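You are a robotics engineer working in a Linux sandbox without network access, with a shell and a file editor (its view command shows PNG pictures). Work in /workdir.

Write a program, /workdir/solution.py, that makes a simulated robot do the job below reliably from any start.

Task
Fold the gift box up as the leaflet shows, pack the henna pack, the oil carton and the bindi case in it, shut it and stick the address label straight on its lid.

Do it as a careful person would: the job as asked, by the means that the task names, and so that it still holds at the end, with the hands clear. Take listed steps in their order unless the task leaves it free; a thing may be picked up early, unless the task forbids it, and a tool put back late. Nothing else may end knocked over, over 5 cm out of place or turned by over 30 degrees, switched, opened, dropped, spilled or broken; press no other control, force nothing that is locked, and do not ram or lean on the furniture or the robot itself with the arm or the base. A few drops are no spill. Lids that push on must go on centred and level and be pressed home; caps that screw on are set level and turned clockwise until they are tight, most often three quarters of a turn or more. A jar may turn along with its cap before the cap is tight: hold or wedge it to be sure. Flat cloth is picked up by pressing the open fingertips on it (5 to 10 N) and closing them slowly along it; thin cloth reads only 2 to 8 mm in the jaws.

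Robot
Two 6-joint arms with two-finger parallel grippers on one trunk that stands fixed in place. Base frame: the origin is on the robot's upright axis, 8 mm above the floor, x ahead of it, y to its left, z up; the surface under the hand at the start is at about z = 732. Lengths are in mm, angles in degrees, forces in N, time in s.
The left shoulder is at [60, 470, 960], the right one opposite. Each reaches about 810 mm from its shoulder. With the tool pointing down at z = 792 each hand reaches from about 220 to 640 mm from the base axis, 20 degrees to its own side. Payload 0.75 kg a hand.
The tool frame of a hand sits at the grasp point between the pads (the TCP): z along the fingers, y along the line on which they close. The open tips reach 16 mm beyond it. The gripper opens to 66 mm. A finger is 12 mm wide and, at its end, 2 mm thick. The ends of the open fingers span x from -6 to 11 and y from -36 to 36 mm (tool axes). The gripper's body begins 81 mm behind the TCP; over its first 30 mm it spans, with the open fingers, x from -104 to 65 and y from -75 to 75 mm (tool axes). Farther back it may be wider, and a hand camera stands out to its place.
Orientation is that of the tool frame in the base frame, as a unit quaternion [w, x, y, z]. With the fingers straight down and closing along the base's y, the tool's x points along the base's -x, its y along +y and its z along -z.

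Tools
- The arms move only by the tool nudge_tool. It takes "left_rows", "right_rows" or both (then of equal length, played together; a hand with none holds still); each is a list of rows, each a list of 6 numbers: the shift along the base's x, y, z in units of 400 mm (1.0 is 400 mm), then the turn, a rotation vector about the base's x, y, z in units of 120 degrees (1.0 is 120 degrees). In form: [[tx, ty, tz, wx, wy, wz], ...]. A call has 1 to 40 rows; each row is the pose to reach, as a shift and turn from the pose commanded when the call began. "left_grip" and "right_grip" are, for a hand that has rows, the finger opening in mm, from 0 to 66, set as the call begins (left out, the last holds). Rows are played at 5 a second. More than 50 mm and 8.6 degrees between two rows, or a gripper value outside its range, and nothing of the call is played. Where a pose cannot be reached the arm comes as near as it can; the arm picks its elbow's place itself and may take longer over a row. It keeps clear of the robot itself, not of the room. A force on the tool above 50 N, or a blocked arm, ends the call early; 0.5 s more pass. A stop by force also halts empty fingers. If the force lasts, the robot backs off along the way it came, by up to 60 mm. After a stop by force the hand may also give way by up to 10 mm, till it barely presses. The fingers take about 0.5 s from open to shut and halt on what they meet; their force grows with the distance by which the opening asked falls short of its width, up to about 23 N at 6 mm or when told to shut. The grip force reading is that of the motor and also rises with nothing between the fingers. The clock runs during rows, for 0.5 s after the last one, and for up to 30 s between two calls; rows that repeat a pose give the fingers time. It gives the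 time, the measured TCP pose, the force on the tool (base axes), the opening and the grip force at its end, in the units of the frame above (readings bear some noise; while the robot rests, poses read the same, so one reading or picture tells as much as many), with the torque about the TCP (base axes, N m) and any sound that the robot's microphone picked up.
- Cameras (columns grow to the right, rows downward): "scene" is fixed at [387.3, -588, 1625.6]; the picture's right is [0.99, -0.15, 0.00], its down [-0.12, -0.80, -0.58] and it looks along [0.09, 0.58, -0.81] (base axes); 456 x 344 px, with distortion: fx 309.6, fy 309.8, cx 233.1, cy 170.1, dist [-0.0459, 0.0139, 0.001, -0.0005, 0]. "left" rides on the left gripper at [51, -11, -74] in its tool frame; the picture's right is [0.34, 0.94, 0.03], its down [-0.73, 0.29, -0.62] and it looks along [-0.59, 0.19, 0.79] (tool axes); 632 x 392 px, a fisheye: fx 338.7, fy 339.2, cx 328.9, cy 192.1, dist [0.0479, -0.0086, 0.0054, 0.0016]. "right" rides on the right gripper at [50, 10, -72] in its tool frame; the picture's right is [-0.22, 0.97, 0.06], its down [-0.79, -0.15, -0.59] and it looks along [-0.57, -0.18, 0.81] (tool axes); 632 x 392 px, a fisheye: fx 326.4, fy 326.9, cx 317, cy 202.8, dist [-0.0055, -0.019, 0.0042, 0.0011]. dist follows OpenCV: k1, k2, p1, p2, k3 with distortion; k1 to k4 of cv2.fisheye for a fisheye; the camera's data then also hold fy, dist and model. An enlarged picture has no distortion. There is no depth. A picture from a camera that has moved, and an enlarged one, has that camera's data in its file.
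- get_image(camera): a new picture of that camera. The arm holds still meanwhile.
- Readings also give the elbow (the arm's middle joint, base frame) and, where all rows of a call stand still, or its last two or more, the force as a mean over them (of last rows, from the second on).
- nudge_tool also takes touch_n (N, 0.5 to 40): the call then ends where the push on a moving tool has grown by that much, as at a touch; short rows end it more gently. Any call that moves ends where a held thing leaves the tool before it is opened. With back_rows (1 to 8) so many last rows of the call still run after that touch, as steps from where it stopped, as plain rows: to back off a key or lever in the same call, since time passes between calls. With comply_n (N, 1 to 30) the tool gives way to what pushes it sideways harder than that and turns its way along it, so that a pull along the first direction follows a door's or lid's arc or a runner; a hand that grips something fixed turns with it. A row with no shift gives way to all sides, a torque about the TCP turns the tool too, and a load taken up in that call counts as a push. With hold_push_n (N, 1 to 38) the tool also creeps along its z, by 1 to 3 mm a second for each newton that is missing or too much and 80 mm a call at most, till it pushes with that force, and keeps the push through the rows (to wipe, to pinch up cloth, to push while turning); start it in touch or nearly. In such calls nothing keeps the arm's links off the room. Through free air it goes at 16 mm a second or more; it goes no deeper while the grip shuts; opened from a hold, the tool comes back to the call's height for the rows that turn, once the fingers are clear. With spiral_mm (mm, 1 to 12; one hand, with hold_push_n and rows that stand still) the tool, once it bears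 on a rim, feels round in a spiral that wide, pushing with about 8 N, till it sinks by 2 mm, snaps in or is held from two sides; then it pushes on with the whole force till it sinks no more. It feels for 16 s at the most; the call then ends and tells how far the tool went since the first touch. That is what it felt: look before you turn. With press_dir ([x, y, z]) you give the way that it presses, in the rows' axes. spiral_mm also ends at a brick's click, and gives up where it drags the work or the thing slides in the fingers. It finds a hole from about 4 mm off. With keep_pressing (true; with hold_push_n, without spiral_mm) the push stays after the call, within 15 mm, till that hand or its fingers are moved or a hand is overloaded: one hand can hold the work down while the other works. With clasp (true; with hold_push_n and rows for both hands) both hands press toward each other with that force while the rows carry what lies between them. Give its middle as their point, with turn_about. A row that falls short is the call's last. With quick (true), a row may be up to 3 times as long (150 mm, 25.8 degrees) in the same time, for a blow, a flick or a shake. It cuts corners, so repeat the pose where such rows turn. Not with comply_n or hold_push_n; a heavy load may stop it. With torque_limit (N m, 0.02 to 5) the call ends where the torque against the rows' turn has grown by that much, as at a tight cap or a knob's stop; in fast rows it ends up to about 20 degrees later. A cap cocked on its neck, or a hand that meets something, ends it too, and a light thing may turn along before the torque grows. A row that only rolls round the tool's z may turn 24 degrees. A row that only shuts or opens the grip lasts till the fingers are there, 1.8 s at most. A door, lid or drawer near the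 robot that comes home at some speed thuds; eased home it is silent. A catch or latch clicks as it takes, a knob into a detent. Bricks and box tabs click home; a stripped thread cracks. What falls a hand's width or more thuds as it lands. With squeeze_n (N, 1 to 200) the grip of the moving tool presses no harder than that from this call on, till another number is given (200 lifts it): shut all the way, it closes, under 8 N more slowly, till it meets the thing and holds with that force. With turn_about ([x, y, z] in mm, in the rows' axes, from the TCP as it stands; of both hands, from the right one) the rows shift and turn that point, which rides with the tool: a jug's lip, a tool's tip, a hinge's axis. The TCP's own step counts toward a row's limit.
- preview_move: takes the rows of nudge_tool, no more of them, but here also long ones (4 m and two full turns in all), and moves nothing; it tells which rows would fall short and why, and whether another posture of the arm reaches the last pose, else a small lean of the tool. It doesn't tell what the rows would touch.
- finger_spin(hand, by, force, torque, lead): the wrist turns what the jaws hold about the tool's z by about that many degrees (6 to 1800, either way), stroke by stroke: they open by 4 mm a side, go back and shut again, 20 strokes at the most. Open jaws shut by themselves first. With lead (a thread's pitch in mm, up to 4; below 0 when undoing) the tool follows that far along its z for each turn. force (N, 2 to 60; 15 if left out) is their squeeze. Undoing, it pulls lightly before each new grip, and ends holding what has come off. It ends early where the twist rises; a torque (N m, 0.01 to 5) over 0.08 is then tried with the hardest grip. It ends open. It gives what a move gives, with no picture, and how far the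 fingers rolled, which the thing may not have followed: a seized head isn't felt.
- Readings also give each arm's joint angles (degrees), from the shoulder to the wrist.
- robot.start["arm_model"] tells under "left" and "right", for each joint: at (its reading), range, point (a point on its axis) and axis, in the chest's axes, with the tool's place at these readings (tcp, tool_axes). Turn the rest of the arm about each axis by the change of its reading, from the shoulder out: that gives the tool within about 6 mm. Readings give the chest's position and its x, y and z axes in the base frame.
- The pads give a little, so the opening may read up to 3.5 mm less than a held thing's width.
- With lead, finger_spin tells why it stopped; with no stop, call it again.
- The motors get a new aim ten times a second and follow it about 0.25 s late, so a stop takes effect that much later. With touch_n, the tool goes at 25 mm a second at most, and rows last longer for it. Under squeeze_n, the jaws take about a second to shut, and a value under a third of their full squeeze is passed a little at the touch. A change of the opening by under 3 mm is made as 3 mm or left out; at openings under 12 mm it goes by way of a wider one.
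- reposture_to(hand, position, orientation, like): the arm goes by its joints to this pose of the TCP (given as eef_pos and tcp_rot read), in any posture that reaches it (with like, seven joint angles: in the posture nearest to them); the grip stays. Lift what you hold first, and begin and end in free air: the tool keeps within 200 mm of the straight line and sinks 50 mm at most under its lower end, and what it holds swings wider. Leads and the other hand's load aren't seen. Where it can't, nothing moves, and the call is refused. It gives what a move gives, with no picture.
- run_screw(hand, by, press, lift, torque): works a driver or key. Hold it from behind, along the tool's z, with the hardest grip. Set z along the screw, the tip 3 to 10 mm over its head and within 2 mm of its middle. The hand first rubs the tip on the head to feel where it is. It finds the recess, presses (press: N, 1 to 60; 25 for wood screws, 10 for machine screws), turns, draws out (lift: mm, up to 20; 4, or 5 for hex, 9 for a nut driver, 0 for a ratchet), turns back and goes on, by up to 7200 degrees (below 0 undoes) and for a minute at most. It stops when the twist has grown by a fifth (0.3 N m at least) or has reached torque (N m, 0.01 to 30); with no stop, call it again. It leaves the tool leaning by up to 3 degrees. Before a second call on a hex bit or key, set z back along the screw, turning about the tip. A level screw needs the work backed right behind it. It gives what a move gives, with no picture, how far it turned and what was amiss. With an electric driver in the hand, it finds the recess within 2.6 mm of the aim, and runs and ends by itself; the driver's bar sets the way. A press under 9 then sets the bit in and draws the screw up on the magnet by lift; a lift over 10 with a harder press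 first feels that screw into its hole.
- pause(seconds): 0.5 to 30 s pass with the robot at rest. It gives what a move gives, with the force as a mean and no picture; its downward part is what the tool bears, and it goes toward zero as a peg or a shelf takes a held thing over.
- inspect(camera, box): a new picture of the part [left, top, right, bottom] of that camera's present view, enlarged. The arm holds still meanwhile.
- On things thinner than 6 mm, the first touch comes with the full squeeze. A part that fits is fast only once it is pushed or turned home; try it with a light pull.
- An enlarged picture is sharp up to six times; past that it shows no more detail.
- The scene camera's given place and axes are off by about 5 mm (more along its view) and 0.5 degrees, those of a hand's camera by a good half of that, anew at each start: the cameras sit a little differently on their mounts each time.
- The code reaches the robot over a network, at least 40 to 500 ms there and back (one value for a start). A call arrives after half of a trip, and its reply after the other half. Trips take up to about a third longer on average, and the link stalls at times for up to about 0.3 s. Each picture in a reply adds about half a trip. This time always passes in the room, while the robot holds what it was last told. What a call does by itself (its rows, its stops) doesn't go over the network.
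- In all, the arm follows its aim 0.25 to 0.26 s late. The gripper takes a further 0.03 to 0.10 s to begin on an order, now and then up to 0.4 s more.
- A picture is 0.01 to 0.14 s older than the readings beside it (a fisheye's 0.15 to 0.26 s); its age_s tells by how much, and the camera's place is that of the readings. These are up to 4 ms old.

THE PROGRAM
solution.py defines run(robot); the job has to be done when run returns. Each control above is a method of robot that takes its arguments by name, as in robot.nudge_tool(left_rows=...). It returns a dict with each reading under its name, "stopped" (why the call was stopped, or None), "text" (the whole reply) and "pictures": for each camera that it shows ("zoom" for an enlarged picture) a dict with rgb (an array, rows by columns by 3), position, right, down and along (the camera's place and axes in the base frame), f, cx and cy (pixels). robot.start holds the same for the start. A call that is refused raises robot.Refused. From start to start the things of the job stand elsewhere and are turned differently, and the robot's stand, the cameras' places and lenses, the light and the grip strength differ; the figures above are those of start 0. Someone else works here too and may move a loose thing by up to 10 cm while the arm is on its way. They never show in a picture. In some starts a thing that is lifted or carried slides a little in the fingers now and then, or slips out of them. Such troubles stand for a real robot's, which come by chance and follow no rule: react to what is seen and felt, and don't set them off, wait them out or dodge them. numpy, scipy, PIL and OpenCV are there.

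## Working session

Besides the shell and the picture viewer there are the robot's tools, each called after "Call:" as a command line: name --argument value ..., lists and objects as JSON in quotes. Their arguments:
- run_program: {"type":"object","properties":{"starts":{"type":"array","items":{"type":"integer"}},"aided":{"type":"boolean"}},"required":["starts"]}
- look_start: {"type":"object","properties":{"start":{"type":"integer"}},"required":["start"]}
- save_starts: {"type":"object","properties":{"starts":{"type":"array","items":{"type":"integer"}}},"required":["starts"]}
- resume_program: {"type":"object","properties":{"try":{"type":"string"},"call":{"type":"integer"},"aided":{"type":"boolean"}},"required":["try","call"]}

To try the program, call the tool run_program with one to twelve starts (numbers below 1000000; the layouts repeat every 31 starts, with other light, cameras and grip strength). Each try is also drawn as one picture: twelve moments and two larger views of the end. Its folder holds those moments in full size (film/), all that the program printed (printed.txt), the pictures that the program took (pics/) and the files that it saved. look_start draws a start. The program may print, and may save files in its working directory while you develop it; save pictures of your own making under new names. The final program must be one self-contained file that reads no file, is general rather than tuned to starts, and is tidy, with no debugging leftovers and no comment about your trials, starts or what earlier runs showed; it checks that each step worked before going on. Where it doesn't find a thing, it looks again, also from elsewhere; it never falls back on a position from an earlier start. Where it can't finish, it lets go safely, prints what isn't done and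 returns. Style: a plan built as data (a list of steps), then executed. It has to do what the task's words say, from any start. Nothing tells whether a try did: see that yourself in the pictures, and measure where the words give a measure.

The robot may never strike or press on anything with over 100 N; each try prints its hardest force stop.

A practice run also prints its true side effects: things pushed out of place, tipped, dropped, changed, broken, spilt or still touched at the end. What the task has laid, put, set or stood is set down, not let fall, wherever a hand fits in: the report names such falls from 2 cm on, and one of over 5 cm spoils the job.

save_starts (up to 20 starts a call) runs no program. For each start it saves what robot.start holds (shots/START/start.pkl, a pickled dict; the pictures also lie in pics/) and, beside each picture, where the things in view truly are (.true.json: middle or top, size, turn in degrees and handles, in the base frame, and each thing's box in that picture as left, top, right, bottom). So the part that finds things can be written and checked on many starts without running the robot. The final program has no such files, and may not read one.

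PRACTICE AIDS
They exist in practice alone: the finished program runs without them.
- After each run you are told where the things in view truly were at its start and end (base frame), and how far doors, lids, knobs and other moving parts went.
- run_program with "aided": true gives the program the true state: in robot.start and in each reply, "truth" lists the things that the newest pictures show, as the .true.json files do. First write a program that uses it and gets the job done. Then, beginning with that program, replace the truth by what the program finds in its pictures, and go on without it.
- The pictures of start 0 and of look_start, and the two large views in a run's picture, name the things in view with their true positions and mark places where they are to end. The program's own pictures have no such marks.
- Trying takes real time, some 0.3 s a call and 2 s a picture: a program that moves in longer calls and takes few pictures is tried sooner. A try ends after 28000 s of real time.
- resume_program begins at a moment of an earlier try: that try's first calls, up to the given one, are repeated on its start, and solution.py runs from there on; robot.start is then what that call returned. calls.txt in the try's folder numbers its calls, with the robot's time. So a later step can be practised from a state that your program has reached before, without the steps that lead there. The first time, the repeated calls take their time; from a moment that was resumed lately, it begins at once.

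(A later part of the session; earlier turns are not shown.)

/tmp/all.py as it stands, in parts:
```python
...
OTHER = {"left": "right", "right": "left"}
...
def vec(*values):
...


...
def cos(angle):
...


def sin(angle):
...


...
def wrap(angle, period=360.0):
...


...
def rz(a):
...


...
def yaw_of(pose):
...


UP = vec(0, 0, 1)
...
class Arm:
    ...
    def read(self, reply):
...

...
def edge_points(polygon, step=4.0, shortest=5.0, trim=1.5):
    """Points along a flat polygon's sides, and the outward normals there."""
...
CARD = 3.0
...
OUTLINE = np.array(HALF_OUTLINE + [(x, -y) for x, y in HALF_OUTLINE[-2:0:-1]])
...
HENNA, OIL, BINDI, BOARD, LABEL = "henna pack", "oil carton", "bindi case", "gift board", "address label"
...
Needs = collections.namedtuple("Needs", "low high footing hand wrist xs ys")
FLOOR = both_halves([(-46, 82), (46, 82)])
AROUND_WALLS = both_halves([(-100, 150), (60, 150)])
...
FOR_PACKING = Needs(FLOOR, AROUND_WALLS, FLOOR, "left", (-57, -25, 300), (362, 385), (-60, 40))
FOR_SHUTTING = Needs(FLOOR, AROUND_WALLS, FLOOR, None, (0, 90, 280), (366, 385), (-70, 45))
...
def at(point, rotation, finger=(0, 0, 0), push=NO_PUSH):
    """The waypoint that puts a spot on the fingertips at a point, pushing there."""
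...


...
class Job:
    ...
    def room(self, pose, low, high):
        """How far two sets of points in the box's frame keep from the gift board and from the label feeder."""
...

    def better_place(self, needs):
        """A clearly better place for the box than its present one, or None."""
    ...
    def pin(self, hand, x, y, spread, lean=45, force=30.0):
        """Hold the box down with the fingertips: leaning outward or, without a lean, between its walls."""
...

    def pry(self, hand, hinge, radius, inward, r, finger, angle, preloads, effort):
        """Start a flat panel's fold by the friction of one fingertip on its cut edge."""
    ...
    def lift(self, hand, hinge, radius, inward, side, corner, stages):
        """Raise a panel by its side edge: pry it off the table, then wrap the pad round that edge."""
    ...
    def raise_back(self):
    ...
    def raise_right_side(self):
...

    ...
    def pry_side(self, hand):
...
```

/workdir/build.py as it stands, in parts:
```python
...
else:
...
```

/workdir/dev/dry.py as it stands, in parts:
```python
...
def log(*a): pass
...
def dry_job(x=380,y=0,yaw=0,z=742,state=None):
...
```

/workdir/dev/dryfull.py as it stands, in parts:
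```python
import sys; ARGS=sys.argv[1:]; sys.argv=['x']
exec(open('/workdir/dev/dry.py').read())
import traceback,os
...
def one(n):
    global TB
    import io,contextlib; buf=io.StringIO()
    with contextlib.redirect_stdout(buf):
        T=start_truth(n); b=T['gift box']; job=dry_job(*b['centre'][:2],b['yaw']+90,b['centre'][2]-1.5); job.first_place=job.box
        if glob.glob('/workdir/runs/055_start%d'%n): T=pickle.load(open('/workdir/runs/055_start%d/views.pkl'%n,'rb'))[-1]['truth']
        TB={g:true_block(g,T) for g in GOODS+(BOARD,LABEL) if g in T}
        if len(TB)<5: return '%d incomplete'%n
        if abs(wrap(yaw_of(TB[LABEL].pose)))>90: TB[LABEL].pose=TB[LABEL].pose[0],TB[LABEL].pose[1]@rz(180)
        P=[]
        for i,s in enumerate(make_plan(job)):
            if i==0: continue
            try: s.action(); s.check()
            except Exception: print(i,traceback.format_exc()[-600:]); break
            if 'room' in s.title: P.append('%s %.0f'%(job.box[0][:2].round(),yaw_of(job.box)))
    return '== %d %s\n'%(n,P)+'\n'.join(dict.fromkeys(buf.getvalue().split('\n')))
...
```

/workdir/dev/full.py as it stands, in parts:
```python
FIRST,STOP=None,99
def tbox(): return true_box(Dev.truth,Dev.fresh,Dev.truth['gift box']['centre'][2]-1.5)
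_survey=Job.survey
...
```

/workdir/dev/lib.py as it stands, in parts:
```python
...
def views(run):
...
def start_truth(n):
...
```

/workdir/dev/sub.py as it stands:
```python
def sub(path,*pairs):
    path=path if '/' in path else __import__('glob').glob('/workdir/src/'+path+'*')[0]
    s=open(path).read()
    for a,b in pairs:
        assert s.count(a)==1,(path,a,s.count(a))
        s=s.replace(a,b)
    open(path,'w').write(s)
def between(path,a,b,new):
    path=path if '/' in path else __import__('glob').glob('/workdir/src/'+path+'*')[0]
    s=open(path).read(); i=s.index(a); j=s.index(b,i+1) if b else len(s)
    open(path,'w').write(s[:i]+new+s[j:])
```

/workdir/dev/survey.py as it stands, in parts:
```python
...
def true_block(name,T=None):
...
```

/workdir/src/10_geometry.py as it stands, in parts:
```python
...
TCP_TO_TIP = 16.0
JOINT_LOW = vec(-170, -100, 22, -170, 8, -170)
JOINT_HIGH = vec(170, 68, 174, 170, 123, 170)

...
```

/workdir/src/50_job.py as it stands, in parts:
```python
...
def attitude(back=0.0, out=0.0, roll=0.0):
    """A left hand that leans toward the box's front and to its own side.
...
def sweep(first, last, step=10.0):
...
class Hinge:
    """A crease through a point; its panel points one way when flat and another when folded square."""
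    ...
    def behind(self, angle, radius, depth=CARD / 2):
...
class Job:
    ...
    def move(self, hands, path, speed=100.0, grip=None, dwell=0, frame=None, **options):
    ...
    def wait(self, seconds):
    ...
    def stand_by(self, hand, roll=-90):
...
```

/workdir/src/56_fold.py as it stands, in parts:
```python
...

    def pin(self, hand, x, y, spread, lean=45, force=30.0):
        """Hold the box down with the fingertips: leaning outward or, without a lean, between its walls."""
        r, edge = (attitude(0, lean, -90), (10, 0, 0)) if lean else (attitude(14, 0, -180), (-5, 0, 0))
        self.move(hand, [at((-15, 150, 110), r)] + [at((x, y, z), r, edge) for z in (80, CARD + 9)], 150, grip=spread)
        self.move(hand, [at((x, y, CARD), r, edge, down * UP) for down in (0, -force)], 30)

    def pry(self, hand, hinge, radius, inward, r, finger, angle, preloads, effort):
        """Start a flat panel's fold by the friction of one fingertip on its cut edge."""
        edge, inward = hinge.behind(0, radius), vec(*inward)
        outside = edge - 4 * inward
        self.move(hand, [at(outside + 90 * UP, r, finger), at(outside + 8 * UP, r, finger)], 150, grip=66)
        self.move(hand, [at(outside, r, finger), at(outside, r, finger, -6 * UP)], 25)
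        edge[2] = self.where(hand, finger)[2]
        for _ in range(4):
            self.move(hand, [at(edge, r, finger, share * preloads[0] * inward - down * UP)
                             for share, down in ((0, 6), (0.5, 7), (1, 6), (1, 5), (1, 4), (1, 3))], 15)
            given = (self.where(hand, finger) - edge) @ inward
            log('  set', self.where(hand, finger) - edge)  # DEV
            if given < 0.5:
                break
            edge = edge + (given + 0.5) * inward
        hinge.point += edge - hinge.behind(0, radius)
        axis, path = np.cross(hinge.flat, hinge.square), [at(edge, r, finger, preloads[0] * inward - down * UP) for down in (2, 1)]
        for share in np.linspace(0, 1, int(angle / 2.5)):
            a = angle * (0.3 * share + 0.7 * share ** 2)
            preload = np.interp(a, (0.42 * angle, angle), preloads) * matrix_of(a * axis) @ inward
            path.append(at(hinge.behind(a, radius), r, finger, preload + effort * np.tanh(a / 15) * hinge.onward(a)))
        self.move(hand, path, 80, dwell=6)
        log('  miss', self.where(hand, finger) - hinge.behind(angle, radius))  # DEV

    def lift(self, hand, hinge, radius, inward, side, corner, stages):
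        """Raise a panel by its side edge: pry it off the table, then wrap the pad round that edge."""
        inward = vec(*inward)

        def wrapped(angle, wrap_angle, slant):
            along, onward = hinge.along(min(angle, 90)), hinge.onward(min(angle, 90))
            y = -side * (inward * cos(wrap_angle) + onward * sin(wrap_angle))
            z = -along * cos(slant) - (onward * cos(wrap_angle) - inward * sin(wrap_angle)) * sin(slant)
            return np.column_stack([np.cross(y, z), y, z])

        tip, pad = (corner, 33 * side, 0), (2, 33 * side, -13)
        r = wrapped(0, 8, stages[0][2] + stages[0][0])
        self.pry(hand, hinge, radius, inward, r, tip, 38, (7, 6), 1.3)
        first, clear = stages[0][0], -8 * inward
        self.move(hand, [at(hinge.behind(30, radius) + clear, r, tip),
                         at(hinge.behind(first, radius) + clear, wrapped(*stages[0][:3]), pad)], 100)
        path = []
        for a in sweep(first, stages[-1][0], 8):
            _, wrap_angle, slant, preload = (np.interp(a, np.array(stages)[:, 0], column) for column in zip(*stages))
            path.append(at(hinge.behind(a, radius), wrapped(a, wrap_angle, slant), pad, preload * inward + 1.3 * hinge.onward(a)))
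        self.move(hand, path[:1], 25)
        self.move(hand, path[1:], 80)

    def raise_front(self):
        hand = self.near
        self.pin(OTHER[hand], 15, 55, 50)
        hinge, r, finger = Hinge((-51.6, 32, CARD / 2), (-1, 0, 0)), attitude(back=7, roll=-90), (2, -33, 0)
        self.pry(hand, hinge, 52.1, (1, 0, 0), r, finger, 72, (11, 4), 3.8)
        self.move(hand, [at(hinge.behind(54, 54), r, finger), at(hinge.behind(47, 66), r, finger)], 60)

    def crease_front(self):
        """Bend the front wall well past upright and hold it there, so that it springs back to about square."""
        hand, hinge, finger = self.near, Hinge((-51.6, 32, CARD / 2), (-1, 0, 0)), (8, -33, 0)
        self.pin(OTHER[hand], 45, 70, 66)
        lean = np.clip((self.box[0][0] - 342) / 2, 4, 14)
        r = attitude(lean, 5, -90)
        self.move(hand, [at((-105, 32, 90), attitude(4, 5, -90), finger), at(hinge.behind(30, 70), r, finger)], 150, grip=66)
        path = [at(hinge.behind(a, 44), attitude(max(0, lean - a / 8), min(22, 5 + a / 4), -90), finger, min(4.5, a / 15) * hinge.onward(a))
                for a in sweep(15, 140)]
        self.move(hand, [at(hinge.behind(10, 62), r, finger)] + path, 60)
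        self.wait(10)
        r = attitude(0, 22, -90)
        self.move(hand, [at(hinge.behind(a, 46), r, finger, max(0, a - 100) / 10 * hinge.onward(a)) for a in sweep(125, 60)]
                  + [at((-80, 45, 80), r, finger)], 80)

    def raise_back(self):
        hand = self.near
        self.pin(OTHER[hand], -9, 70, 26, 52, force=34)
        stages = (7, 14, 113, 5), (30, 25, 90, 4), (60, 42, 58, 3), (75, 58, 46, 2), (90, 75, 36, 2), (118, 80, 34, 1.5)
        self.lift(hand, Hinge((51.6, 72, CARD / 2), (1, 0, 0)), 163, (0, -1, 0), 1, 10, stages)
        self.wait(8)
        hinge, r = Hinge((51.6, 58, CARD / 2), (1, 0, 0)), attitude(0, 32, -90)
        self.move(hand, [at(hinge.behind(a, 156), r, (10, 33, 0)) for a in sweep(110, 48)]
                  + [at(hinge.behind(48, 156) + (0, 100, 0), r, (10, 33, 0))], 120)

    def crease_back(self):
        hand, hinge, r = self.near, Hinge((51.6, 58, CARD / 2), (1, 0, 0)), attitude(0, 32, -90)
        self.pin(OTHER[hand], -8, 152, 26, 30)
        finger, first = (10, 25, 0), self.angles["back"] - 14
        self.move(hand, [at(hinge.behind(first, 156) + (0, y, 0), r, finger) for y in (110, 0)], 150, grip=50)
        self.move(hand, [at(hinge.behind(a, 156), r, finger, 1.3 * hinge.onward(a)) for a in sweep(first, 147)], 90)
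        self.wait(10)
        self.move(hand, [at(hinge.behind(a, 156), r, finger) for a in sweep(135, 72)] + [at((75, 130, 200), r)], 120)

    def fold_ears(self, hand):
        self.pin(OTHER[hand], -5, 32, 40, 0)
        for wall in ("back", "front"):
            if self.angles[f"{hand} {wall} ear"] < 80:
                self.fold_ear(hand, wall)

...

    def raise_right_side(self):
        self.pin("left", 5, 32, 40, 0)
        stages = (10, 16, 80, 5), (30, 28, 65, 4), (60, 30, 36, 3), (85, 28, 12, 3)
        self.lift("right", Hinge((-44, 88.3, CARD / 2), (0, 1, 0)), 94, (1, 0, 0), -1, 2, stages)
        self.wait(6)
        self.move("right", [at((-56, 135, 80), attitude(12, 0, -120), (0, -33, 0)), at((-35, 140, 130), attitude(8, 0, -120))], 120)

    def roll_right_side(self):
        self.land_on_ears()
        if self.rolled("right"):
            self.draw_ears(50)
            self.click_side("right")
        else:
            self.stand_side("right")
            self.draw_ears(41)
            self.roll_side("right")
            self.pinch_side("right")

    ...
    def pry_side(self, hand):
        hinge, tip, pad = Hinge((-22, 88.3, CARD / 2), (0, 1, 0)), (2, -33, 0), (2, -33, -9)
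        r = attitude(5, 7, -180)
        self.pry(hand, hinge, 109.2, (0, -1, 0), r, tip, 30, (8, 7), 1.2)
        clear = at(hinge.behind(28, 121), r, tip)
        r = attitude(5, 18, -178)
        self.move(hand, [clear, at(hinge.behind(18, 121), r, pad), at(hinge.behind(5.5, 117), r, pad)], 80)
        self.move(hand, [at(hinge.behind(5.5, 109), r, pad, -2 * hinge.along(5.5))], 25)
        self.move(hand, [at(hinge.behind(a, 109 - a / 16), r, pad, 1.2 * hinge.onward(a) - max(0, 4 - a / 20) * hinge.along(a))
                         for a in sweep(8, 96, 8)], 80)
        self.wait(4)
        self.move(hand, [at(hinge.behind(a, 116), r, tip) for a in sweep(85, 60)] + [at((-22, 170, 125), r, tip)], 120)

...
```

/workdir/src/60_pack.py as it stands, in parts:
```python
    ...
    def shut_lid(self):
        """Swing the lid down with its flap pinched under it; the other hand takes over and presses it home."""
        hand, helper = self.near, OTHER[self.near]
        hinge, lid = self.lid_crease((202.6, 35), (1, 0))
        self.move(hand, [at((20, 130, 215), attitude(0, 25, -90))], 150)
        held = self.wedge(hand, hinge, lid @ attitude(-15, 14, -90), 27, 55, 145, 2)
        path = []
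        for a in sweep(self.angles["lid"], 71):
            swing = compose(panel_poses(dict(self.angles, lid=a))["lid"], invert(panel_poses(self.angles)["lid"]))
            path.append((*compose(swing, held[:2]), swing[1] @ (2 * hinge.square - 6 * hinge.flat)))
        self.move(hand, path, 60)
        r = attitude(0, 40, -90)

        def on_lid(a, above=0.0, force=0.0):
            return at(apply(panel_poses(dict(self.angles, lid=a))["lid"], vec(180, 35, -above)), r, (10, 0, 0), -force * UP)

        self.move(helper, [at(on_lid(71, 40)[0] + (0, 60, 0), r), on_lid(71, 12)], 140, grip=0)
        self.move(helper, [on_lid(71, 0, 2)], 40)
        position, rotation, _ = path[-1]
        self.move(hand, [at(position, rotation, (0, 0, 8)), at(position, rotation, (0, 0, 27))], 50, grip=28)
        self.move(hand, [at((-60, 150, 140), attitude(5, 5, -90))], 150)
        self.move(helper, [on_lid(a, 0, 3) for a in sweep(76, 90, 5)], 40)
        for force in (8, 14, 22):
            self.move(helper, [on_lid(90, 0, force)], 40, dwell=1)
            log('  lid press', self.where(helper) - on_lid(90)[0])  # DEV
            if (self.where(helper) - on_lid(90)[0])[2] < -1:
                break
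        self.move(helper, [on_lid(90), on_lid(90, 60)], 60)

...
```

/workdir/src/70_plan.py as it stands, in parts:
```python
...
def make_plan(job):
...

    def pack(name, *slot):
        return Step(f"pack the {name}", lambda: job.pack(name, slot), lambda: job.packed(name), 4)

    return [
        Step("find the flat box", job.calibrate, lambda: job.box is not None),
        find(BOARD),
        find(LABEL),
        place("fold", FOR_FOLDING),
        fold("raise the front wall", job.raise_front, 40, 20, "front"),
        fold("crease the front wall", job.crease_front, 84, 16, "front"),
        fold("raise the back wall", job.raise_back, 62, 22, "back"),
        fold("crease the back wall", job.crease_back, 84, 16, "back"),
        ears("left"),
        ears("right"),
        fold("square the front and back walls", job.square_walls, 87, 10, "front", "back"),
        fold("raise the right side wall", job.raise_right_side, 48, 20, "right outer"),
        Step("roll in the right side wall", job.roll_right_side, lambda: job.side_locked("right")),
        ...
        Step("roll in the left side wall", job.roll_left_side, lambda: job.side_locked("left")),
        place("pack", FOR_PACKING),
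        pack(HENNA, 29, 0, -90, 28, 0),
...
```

```bash
cd /workdir; python3 -c "
import pickle
s=pickle.load(open('shots/0/start.pkl','rb')); print(s['arm_model']['right']['range'])"; grep -v "^  File" runs/031*/log.txt | sed -n 5,19p | cut -c1-170; echo; grep -n "raised2\|held" runs/04[5-7]*/log.txt | cut -c1-80;  sed -n 1,14p runs/047*/log.txt | cut -c1-170; cat > dev/e7.py <<'E'
def experiment(job):
    job.angles.update(front=85,back=85)
    job.stand_by('left'); job.stand_by('right'); job.pin('left',-8,152,50,30); job.pry_side('right'); job.stand_by('right')
E
python3 dev/dry.py e7 "[(375,y,0) for y in (100,40,0,-20,-40,-70,-100)]"
```

```text
[[-175.0, 175.0], [-104.0, 70.0], [0.0, 0.0], [2.0, 178.0], [-175.0, 175.0], [-105.0, 126.0], [-175.0, 175.0]]
#131 L [-14 33 17] e[-1.7 0.9 -0.6] F[2 -0 1] w30 |   
#132 L [-14 33 8] e[-0.2 0.6 0.3] F[3 -1 32] w30 | Lfe=74  
#133 R [-15 -180 13] e[1 -0.7 -0.4] F[1 1 1] w66 | y-6  
#134 R [-15 -180 5] e[0.9 -0.7 0.1] F[1 -2 10] w65 |   
#135 R [-11 -180 5] e[2.3 -0.6 0.2] F[-7 -3 -2] w66 | y-5 Lfe=73  
  set [2.3  0.77 0.07]
#136 R [-9 -180 5] e[-0.2 -0.6 -0.2] F[-8 -2 -1] w66 |   
  set [-0.17  0.82 -0.14]
#137 R [-9 -161 63] e[10.1 0.6 5.6] F[-1 -1 -3] w66 | box[386,33,745] Lfe=72 Ro=9 Ri=1  
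  miss [10.18 -0.67  5.09]
#138 R [-14 -177 13] e[-0.2 -0.5 -0.6] F[1 0 2] w66 |   
#139 R [-6 -177 13] e[1.5 -0.6 -0.1] F[-8 -6 2] w66 | Ro=8  
#140 R [-11 -90 83] e[2.9 -1.1 -0.1] F[-5 -7 -1] w66 GAP 1 mount/mount | Rfe=85 Rbe=85 Ro=78 Rt=5 Ri=4  
#142 R [-35 -140 130] e[-0 1.1 0.7] F[3 6 -1] w66 | Lfe=71 Rfe=84 Rt=1 Ri=1  
== checkpoint raised call 142 t 364 cpu 0 box[386, 33, 745] y-5 t0 F=74 B=72 lid=3 Lfe=71 Lbe=79 Rfe=84 Rbe=85? Ro=78? Rt=1 Ri=1 Rw=-10?

runs/045_start1/log.txt:12:== checkpoint held call 213 t 526 cpu 0 box[381, -37,
runs/045_start1/log.txt:23:== checkpoint raised2 call 222 t 553 cpu 0 box[381, -
runs/046_start1/log.txt:8:#230 L [-3 77 10] e[0.6 -0.3 -0.2] F[-2 2 0] w27 GAP 7
#238 L [-0 83 66] e[0.8 -0.4 -0.1] F[5 -6 -2] w0 | box[380,-38,745] y0 t0 F=89 B=89 lid=1 Lfe=90 Lbe=90 Lo=90 Lt=70 Li=108 Lw=-1 Rfe=90 Rbe=90 Ro=90 Rt=94 Ri=86 Rw=-10 
#239 L [-0 83 57] e[-0.7 1 2 ] F[-2 3 19] w0 |  
#240 L [-0 83 57] e[-0.6 1 2 ] F[-0 3 24] w0 |  
#241 L [-0 83 57] e[-0.5 1.1 1.9] F[-0 3 32] w0 | Li=107 
#242 L [-0 83 57] e[-0.4 1.1 1.8] F[0 1 38] w0 |  
#243 L [-0 83 75] e[-0.5 -1.2 0.6] F[-0 1 -3] w0 | Lfe=89 Lo=52 Lt=55 Li=63 
False
#244 L [-0 83 75] e[-0.6 -1 0.6] F[-0 0 -3] w0 |  
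#245 L [-15 175 125] e[-0.4 -1.6 1.3] F[4 -6 -1] w0 |  
#246 R [-3 -85 5] e[0.2 0.3 -0.1] F[1 2 -3] w8 | box[381,-38,745] 
#247 R [-3 -85 5] e[1 0.2 0.1] F[-0 1 -2] w36 | Rfe=89 Rbe=89 Rt=93 
#248 R [-3 -85 75] e[0.4 0.1 -0.3] F[-1 0 -2] w36 |  
#249 R [-3 -85 75] e[-0 -0.2 0.1] F[-0 0 -4] w36 |  
#250 R [-15 -175 125] e[0.2 0.4 1 ] F[4 4 -1] w36 | Lo=51 
(375, 100, 0)
(375, 40, 0)
(375, 0, 0)
(375, -20, 0)
(375, -40, 0)
  pry_side R joint -1 j5 6
  pry_side R joint 0 j5 0
(375, -70, 0)
  pry_side R jump -356 6; joint -11 j5 6
  pry_side R jump -359 1; joint -12 j5 0
  pry_side R joint -5 j5 0
(375, -100, 0)
  pry_side R jump -348 4; joint -11 j5 4
  pry_side R joint -5 j5 1
  pry_side R jump -355 2; joint -12 j5 1
```

```bash
cd /workdir; python3 - <<'E'
exec(open('/workdir/dev/sub.py').read())
sub('10',("vec(-170, -100, 22, -170, 8, -170)","vec(-173, -100, 22, -173, 8, -173)"),("vec(170, 68, 174, 170, 123, 170)","vec(173, 68, 174, 173, 123, 173)"))
between('56','    def pin(','    def pry(','''    def pin(self, hand, x, y, spread, lean, force=30.0):
        """Hold the box down with the spread fingertips."""
        r, edge = attitude(0, lean, -90), (10, 0, 0)
        self.move(hand, [at((x, y, z), r, edge) for z in (90, CARD + 9)], 150, grip=spread)
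        self.move(hand, [at((x, y, CARD), r, edge, down * UP) for down in (0, -force)], 30)

''')
between('56','    def lift(','    def raise_front','')
between('56','    def raise_back(','        self.wait(8)','''    def raise_back(self):
        """Raise the back wall by the flap's side edge: pry it off the table, then wrap the pad round that edge."""
        hand, hinge, inward = self.near, Hinge((51.6, 72, CARD / 2), (1, 0, 0)), vec(0, -1, 0)
        tip, pad, radius = (10, 33, 0), (2, 33, -13), 163

        def wrapped(angle, wrap_angle, slant):
            along, onward = hinge.along(min(angle, 90)), hinge.onward(min(angle, 90))
            y = -inward * cos(wrap_angle) - onward * sin(wrap_angle)
            z = -along * cos(slant) - (onward * cos(wrap_angle) - inward * sin(wrap_angle)) * sin(slant)
            return np.column_stack([np.cross(y, z), y, z])

        def spot(a):
            wrap_angle, slant, preload = (np.interp(a, (7, 30, 60, 75, 90, 118), values) for values in
                                          ((14, 25, 42, 58, 75, 80), (113, 90, 58, 46, 36, 34), (5, 4, 3, 2, 2, 1.5)))
            return at(hinge.behind(a, radius), wrapped(a, wrap_angle, slant), pad, preload * inward + 1.3 * hinge.onward(a))

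        self.pin(OTHER[hand], -9, 70, 26, 52, force=34)
        r = wrapped(0, 8, 120)
        self.pry(hand, hinge, radius, inward, r, tip, 38, (7, 6), 1.3)
        self.move(hand, [at(hinge.behind(30, radius) - 8 * inward, r, tip), at(spot(7)[0] - 8 * inward, spot(7)[1])])
        self.move(hand, [spot(7)], 25)
        self.move(hand, [spot(a) for a in sweep(15, 118, 8)], 80)
''')
sub('56',("self.pin(OTHER[hand], -5, 32, 40, 0)","self.pin(OTHER[hand], 0, 110, 60, 38)"),("15, 55, 50)","15, 55, 50, 45)"),("45, 70, 66)","45, 70, 66, 45)"),
("attitude(5, 7, -180)","attitude(5, 7, -166)"),("attitude(5, 18, -178)","attitude(5, 18, -166)"))
between('56','    def raise_right_side','    def roll_right_side','''    def raise_right_side(self):
        self.pin("left", 0, 110, 60, 38)
        self.pry_side("right")

''')
between('45','FOR_FOLDING','FOR_PACKING','''AROUND_BLANK = [(-115, -200), (-80, -280), (20, -280), (40, -232), (125, -215), (135, -150), (250, -130),
                (250, 130), (135, 150), (125, 215), (30, 260), (-45, 260), (-115, 200)]
FOR_FOLDING = Needs(OUTLINE, AROUND_BLANK, [(-104, 20), (-104, -20), (-30, -205)], None, (115, 66, 195), (369, 380), (-100, 100))
FOR_LEFT_WALL = Needs([(-46, -82), (46, -82), (46, 195), (0, 215), (-45, 215)], AROUND_WALLS,
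                      FLOOR + [(-30, 205)], "right", (-55, 85, 280), (360, 390), (-100, 100))
''')
E
cat > dev/t29.py <<'E'
import sys; sys.argv=['x']
exec(open('/workdir/dev/dry.py').read())
def layout(n):
    T=start_truth(n); b=T['gift box']; job=dry_job(*b['centre'][:2],b['yaw']+90,b['centre'][2]-1.5); job.first_place=job.box
    for f in glob.glob('/workdir/runs/055_start%d/views.pkl'%n): T=pickle.load(open(f,'rb'))[-1]['truth']
    if BOARD not in T: return
    job.things={k:true_block(k,T) for k in (BOARD,LABEL)}; job.things[BOARD].size-=14; l=job.things[LABEL]
    if abs(wrap(yaw_of(l.pose)))>90: l.pose=l.pose[0],l.pose[1]@rz(180)
    s='%2d'%n
    for N in (FOR_FOLDING,FOR_LEFT_WALL,FOR_PACKING,FOR_SHUTTING):
        p=job.better_place(N); job.box=p or job.box; lo,hi=(edge_points(o,10)[0] for o in (N.low,N.high)); far=np.array([[900,0,0.]])
        s+=' | '+('%d %d %d'%(*job.box[0][:2],round(yaw_of(job.box))) if p else '-')+' r%.0f,%.0f'%(job.room(job.box,lo,far),job.room(job.box,far,hi))
    return s
from multiprocessing import Pool
print('\n'.join(s for s in Pool(2).map(layout,range(20)) if s))
E
time OMP_NUM_THREADS=1 python3 dev/t29.py
```

```text
 0 | 375 40 0 r58,61 | - r50,157 | - r170,157 | - r170,157
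 2 | 375 -45 -8 r11,9 | 375 -50 0 r15,123 | 375 0 0 r79,172 | - r79,172
 4 | 369 -85 -8 r8,9 | 363 -100 4 r14,59 | 375 0 0 r31,131 | - r31,131
 6 | 375 -15 -8 r21,14 | - r11,125 | - r103,125 | - r103,125
 8 | 369 20 4 r21,25 | - r21,152 | - r91,152 | - r91,152
 9 | 375 50 0 r19,16 | 375 0 0 r50,71 | - r176,71 | - r176,71
10 | 363 10 4 r14,22 | - r16,137 | - r99,137 | - r99,137
11 | 375 -40 0 r74,21 | - r65,87 | 375 0 0 r149,108 | - r149,108
13 | 381 -95 -8 r13,16 | 375 -100 0 r17,82 | 375 5 0 r26,156 | - r26,156
14 | 375 55 0 r33,17 | - r32,105 | 375 5 0 r173,64 | - r173,64
15 | 369 -70 4 r15,14 | - r26,143 | 375 0 0 r32,214 | - r32,214
16 | 369 -75 4 r6,6 | 357 -10 4 r14,172 | - r15,172 | - r15,172
17 | 399 100 4 r21,42 | 375 85 0 r14,144 | 393 40 4 r181,94 | - r181,94
18 | 375 35 0 r0,-1 | 375 -5 0 r14,68 | - r108,68 | - r108,68
19 | 375 -40 0 r63,16 | - r64,120 | 375 0 0 r110,157 | - r110,157
real	0m6.294s
user	0m11.280s
sys	0m0.103s
```

```bash
cd /workdir; sed -i 's/(-80, -280), (20, -280)/(-80, -272), (20, -272)/' src/45_needs.py; sed -i 's/attitude(5, 18, -166)/attitude(5, 16, -166)/' src/56_fold.py
time OMP_NUM_THREADS=1 python3 dev/dryfull.py "[0,4,6,13,16,17]" | grep -v "shut_lid . card" | awk '/^==/||!s[$1 $2 $3 $5]++' | cut -c1-200; python3 build.py full
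```

```text
== 0 ['[375.  40.] 0', '[375.  40.] 0', '[375.  40.] 0', '[375.  40.] 0']
  fold_ear/fold_ears L card -4 rail left wing 12
  fold_ear/fold_ears R card -4 rail right wing 12
== 4 ['[381. -90.] -8', '[ 357. -100.] 4', '[375.   0.] 0', '[375.   0.] 0']
  drag_box/make_room R card 0 cam flap 10
  wedge/shut_lid R jump -26 3
== 6 ['[375. -20.] -8', '[375. -30.] 0', '[375.   0.] 0', '[375.   0.] 0']
== 13 ['[ 375. -100.] -8', '[ 363. -100.] 0', '[375.   5.] 0', '[375.   5.] 0']
  wedge/shut_lid L jump -27 3
== 16 ['[363. -80.] 4', '[363. -80.] 4', '[363. -15.] -8', '[363. -15.] -8']
  shut_lid R plate -0 rail 3
== 17 ['[399. 100.] 4', '[381.  75.] 0', '[393.  40.] 4', '[393.  40.] 4']
  pinch_side/roll_right_side R joint 2 j1 2

real	0m50.832s
user	1m39.785s
sys	0m0.193s
```

```bash
cd /workdir; sed -i 's/r = attitude(0, 40, -90)/r = attitude(-7, 40, -90)/' src/60_pack.py; python3 build.py full
cat > S <<'E'
#!/bin/bash
# summary of a batch: ./S 056 [pattern]
cd /workdir; for d in $(ls -dv runs/${1}*); do echo "== ${d#runs/} $(grep '^== check' $d/log.txt | tail -1 | cut -d' ' -f3-9)"; grep -E "${2:-^(CHECK|FAILED|Failed|.*Error|solution.Failed|__main__.Failed)}" $d/log.txt | cut -c1-${3:-170}; done; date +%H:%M
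E
chmod +x S
```

```text
(no output)
```

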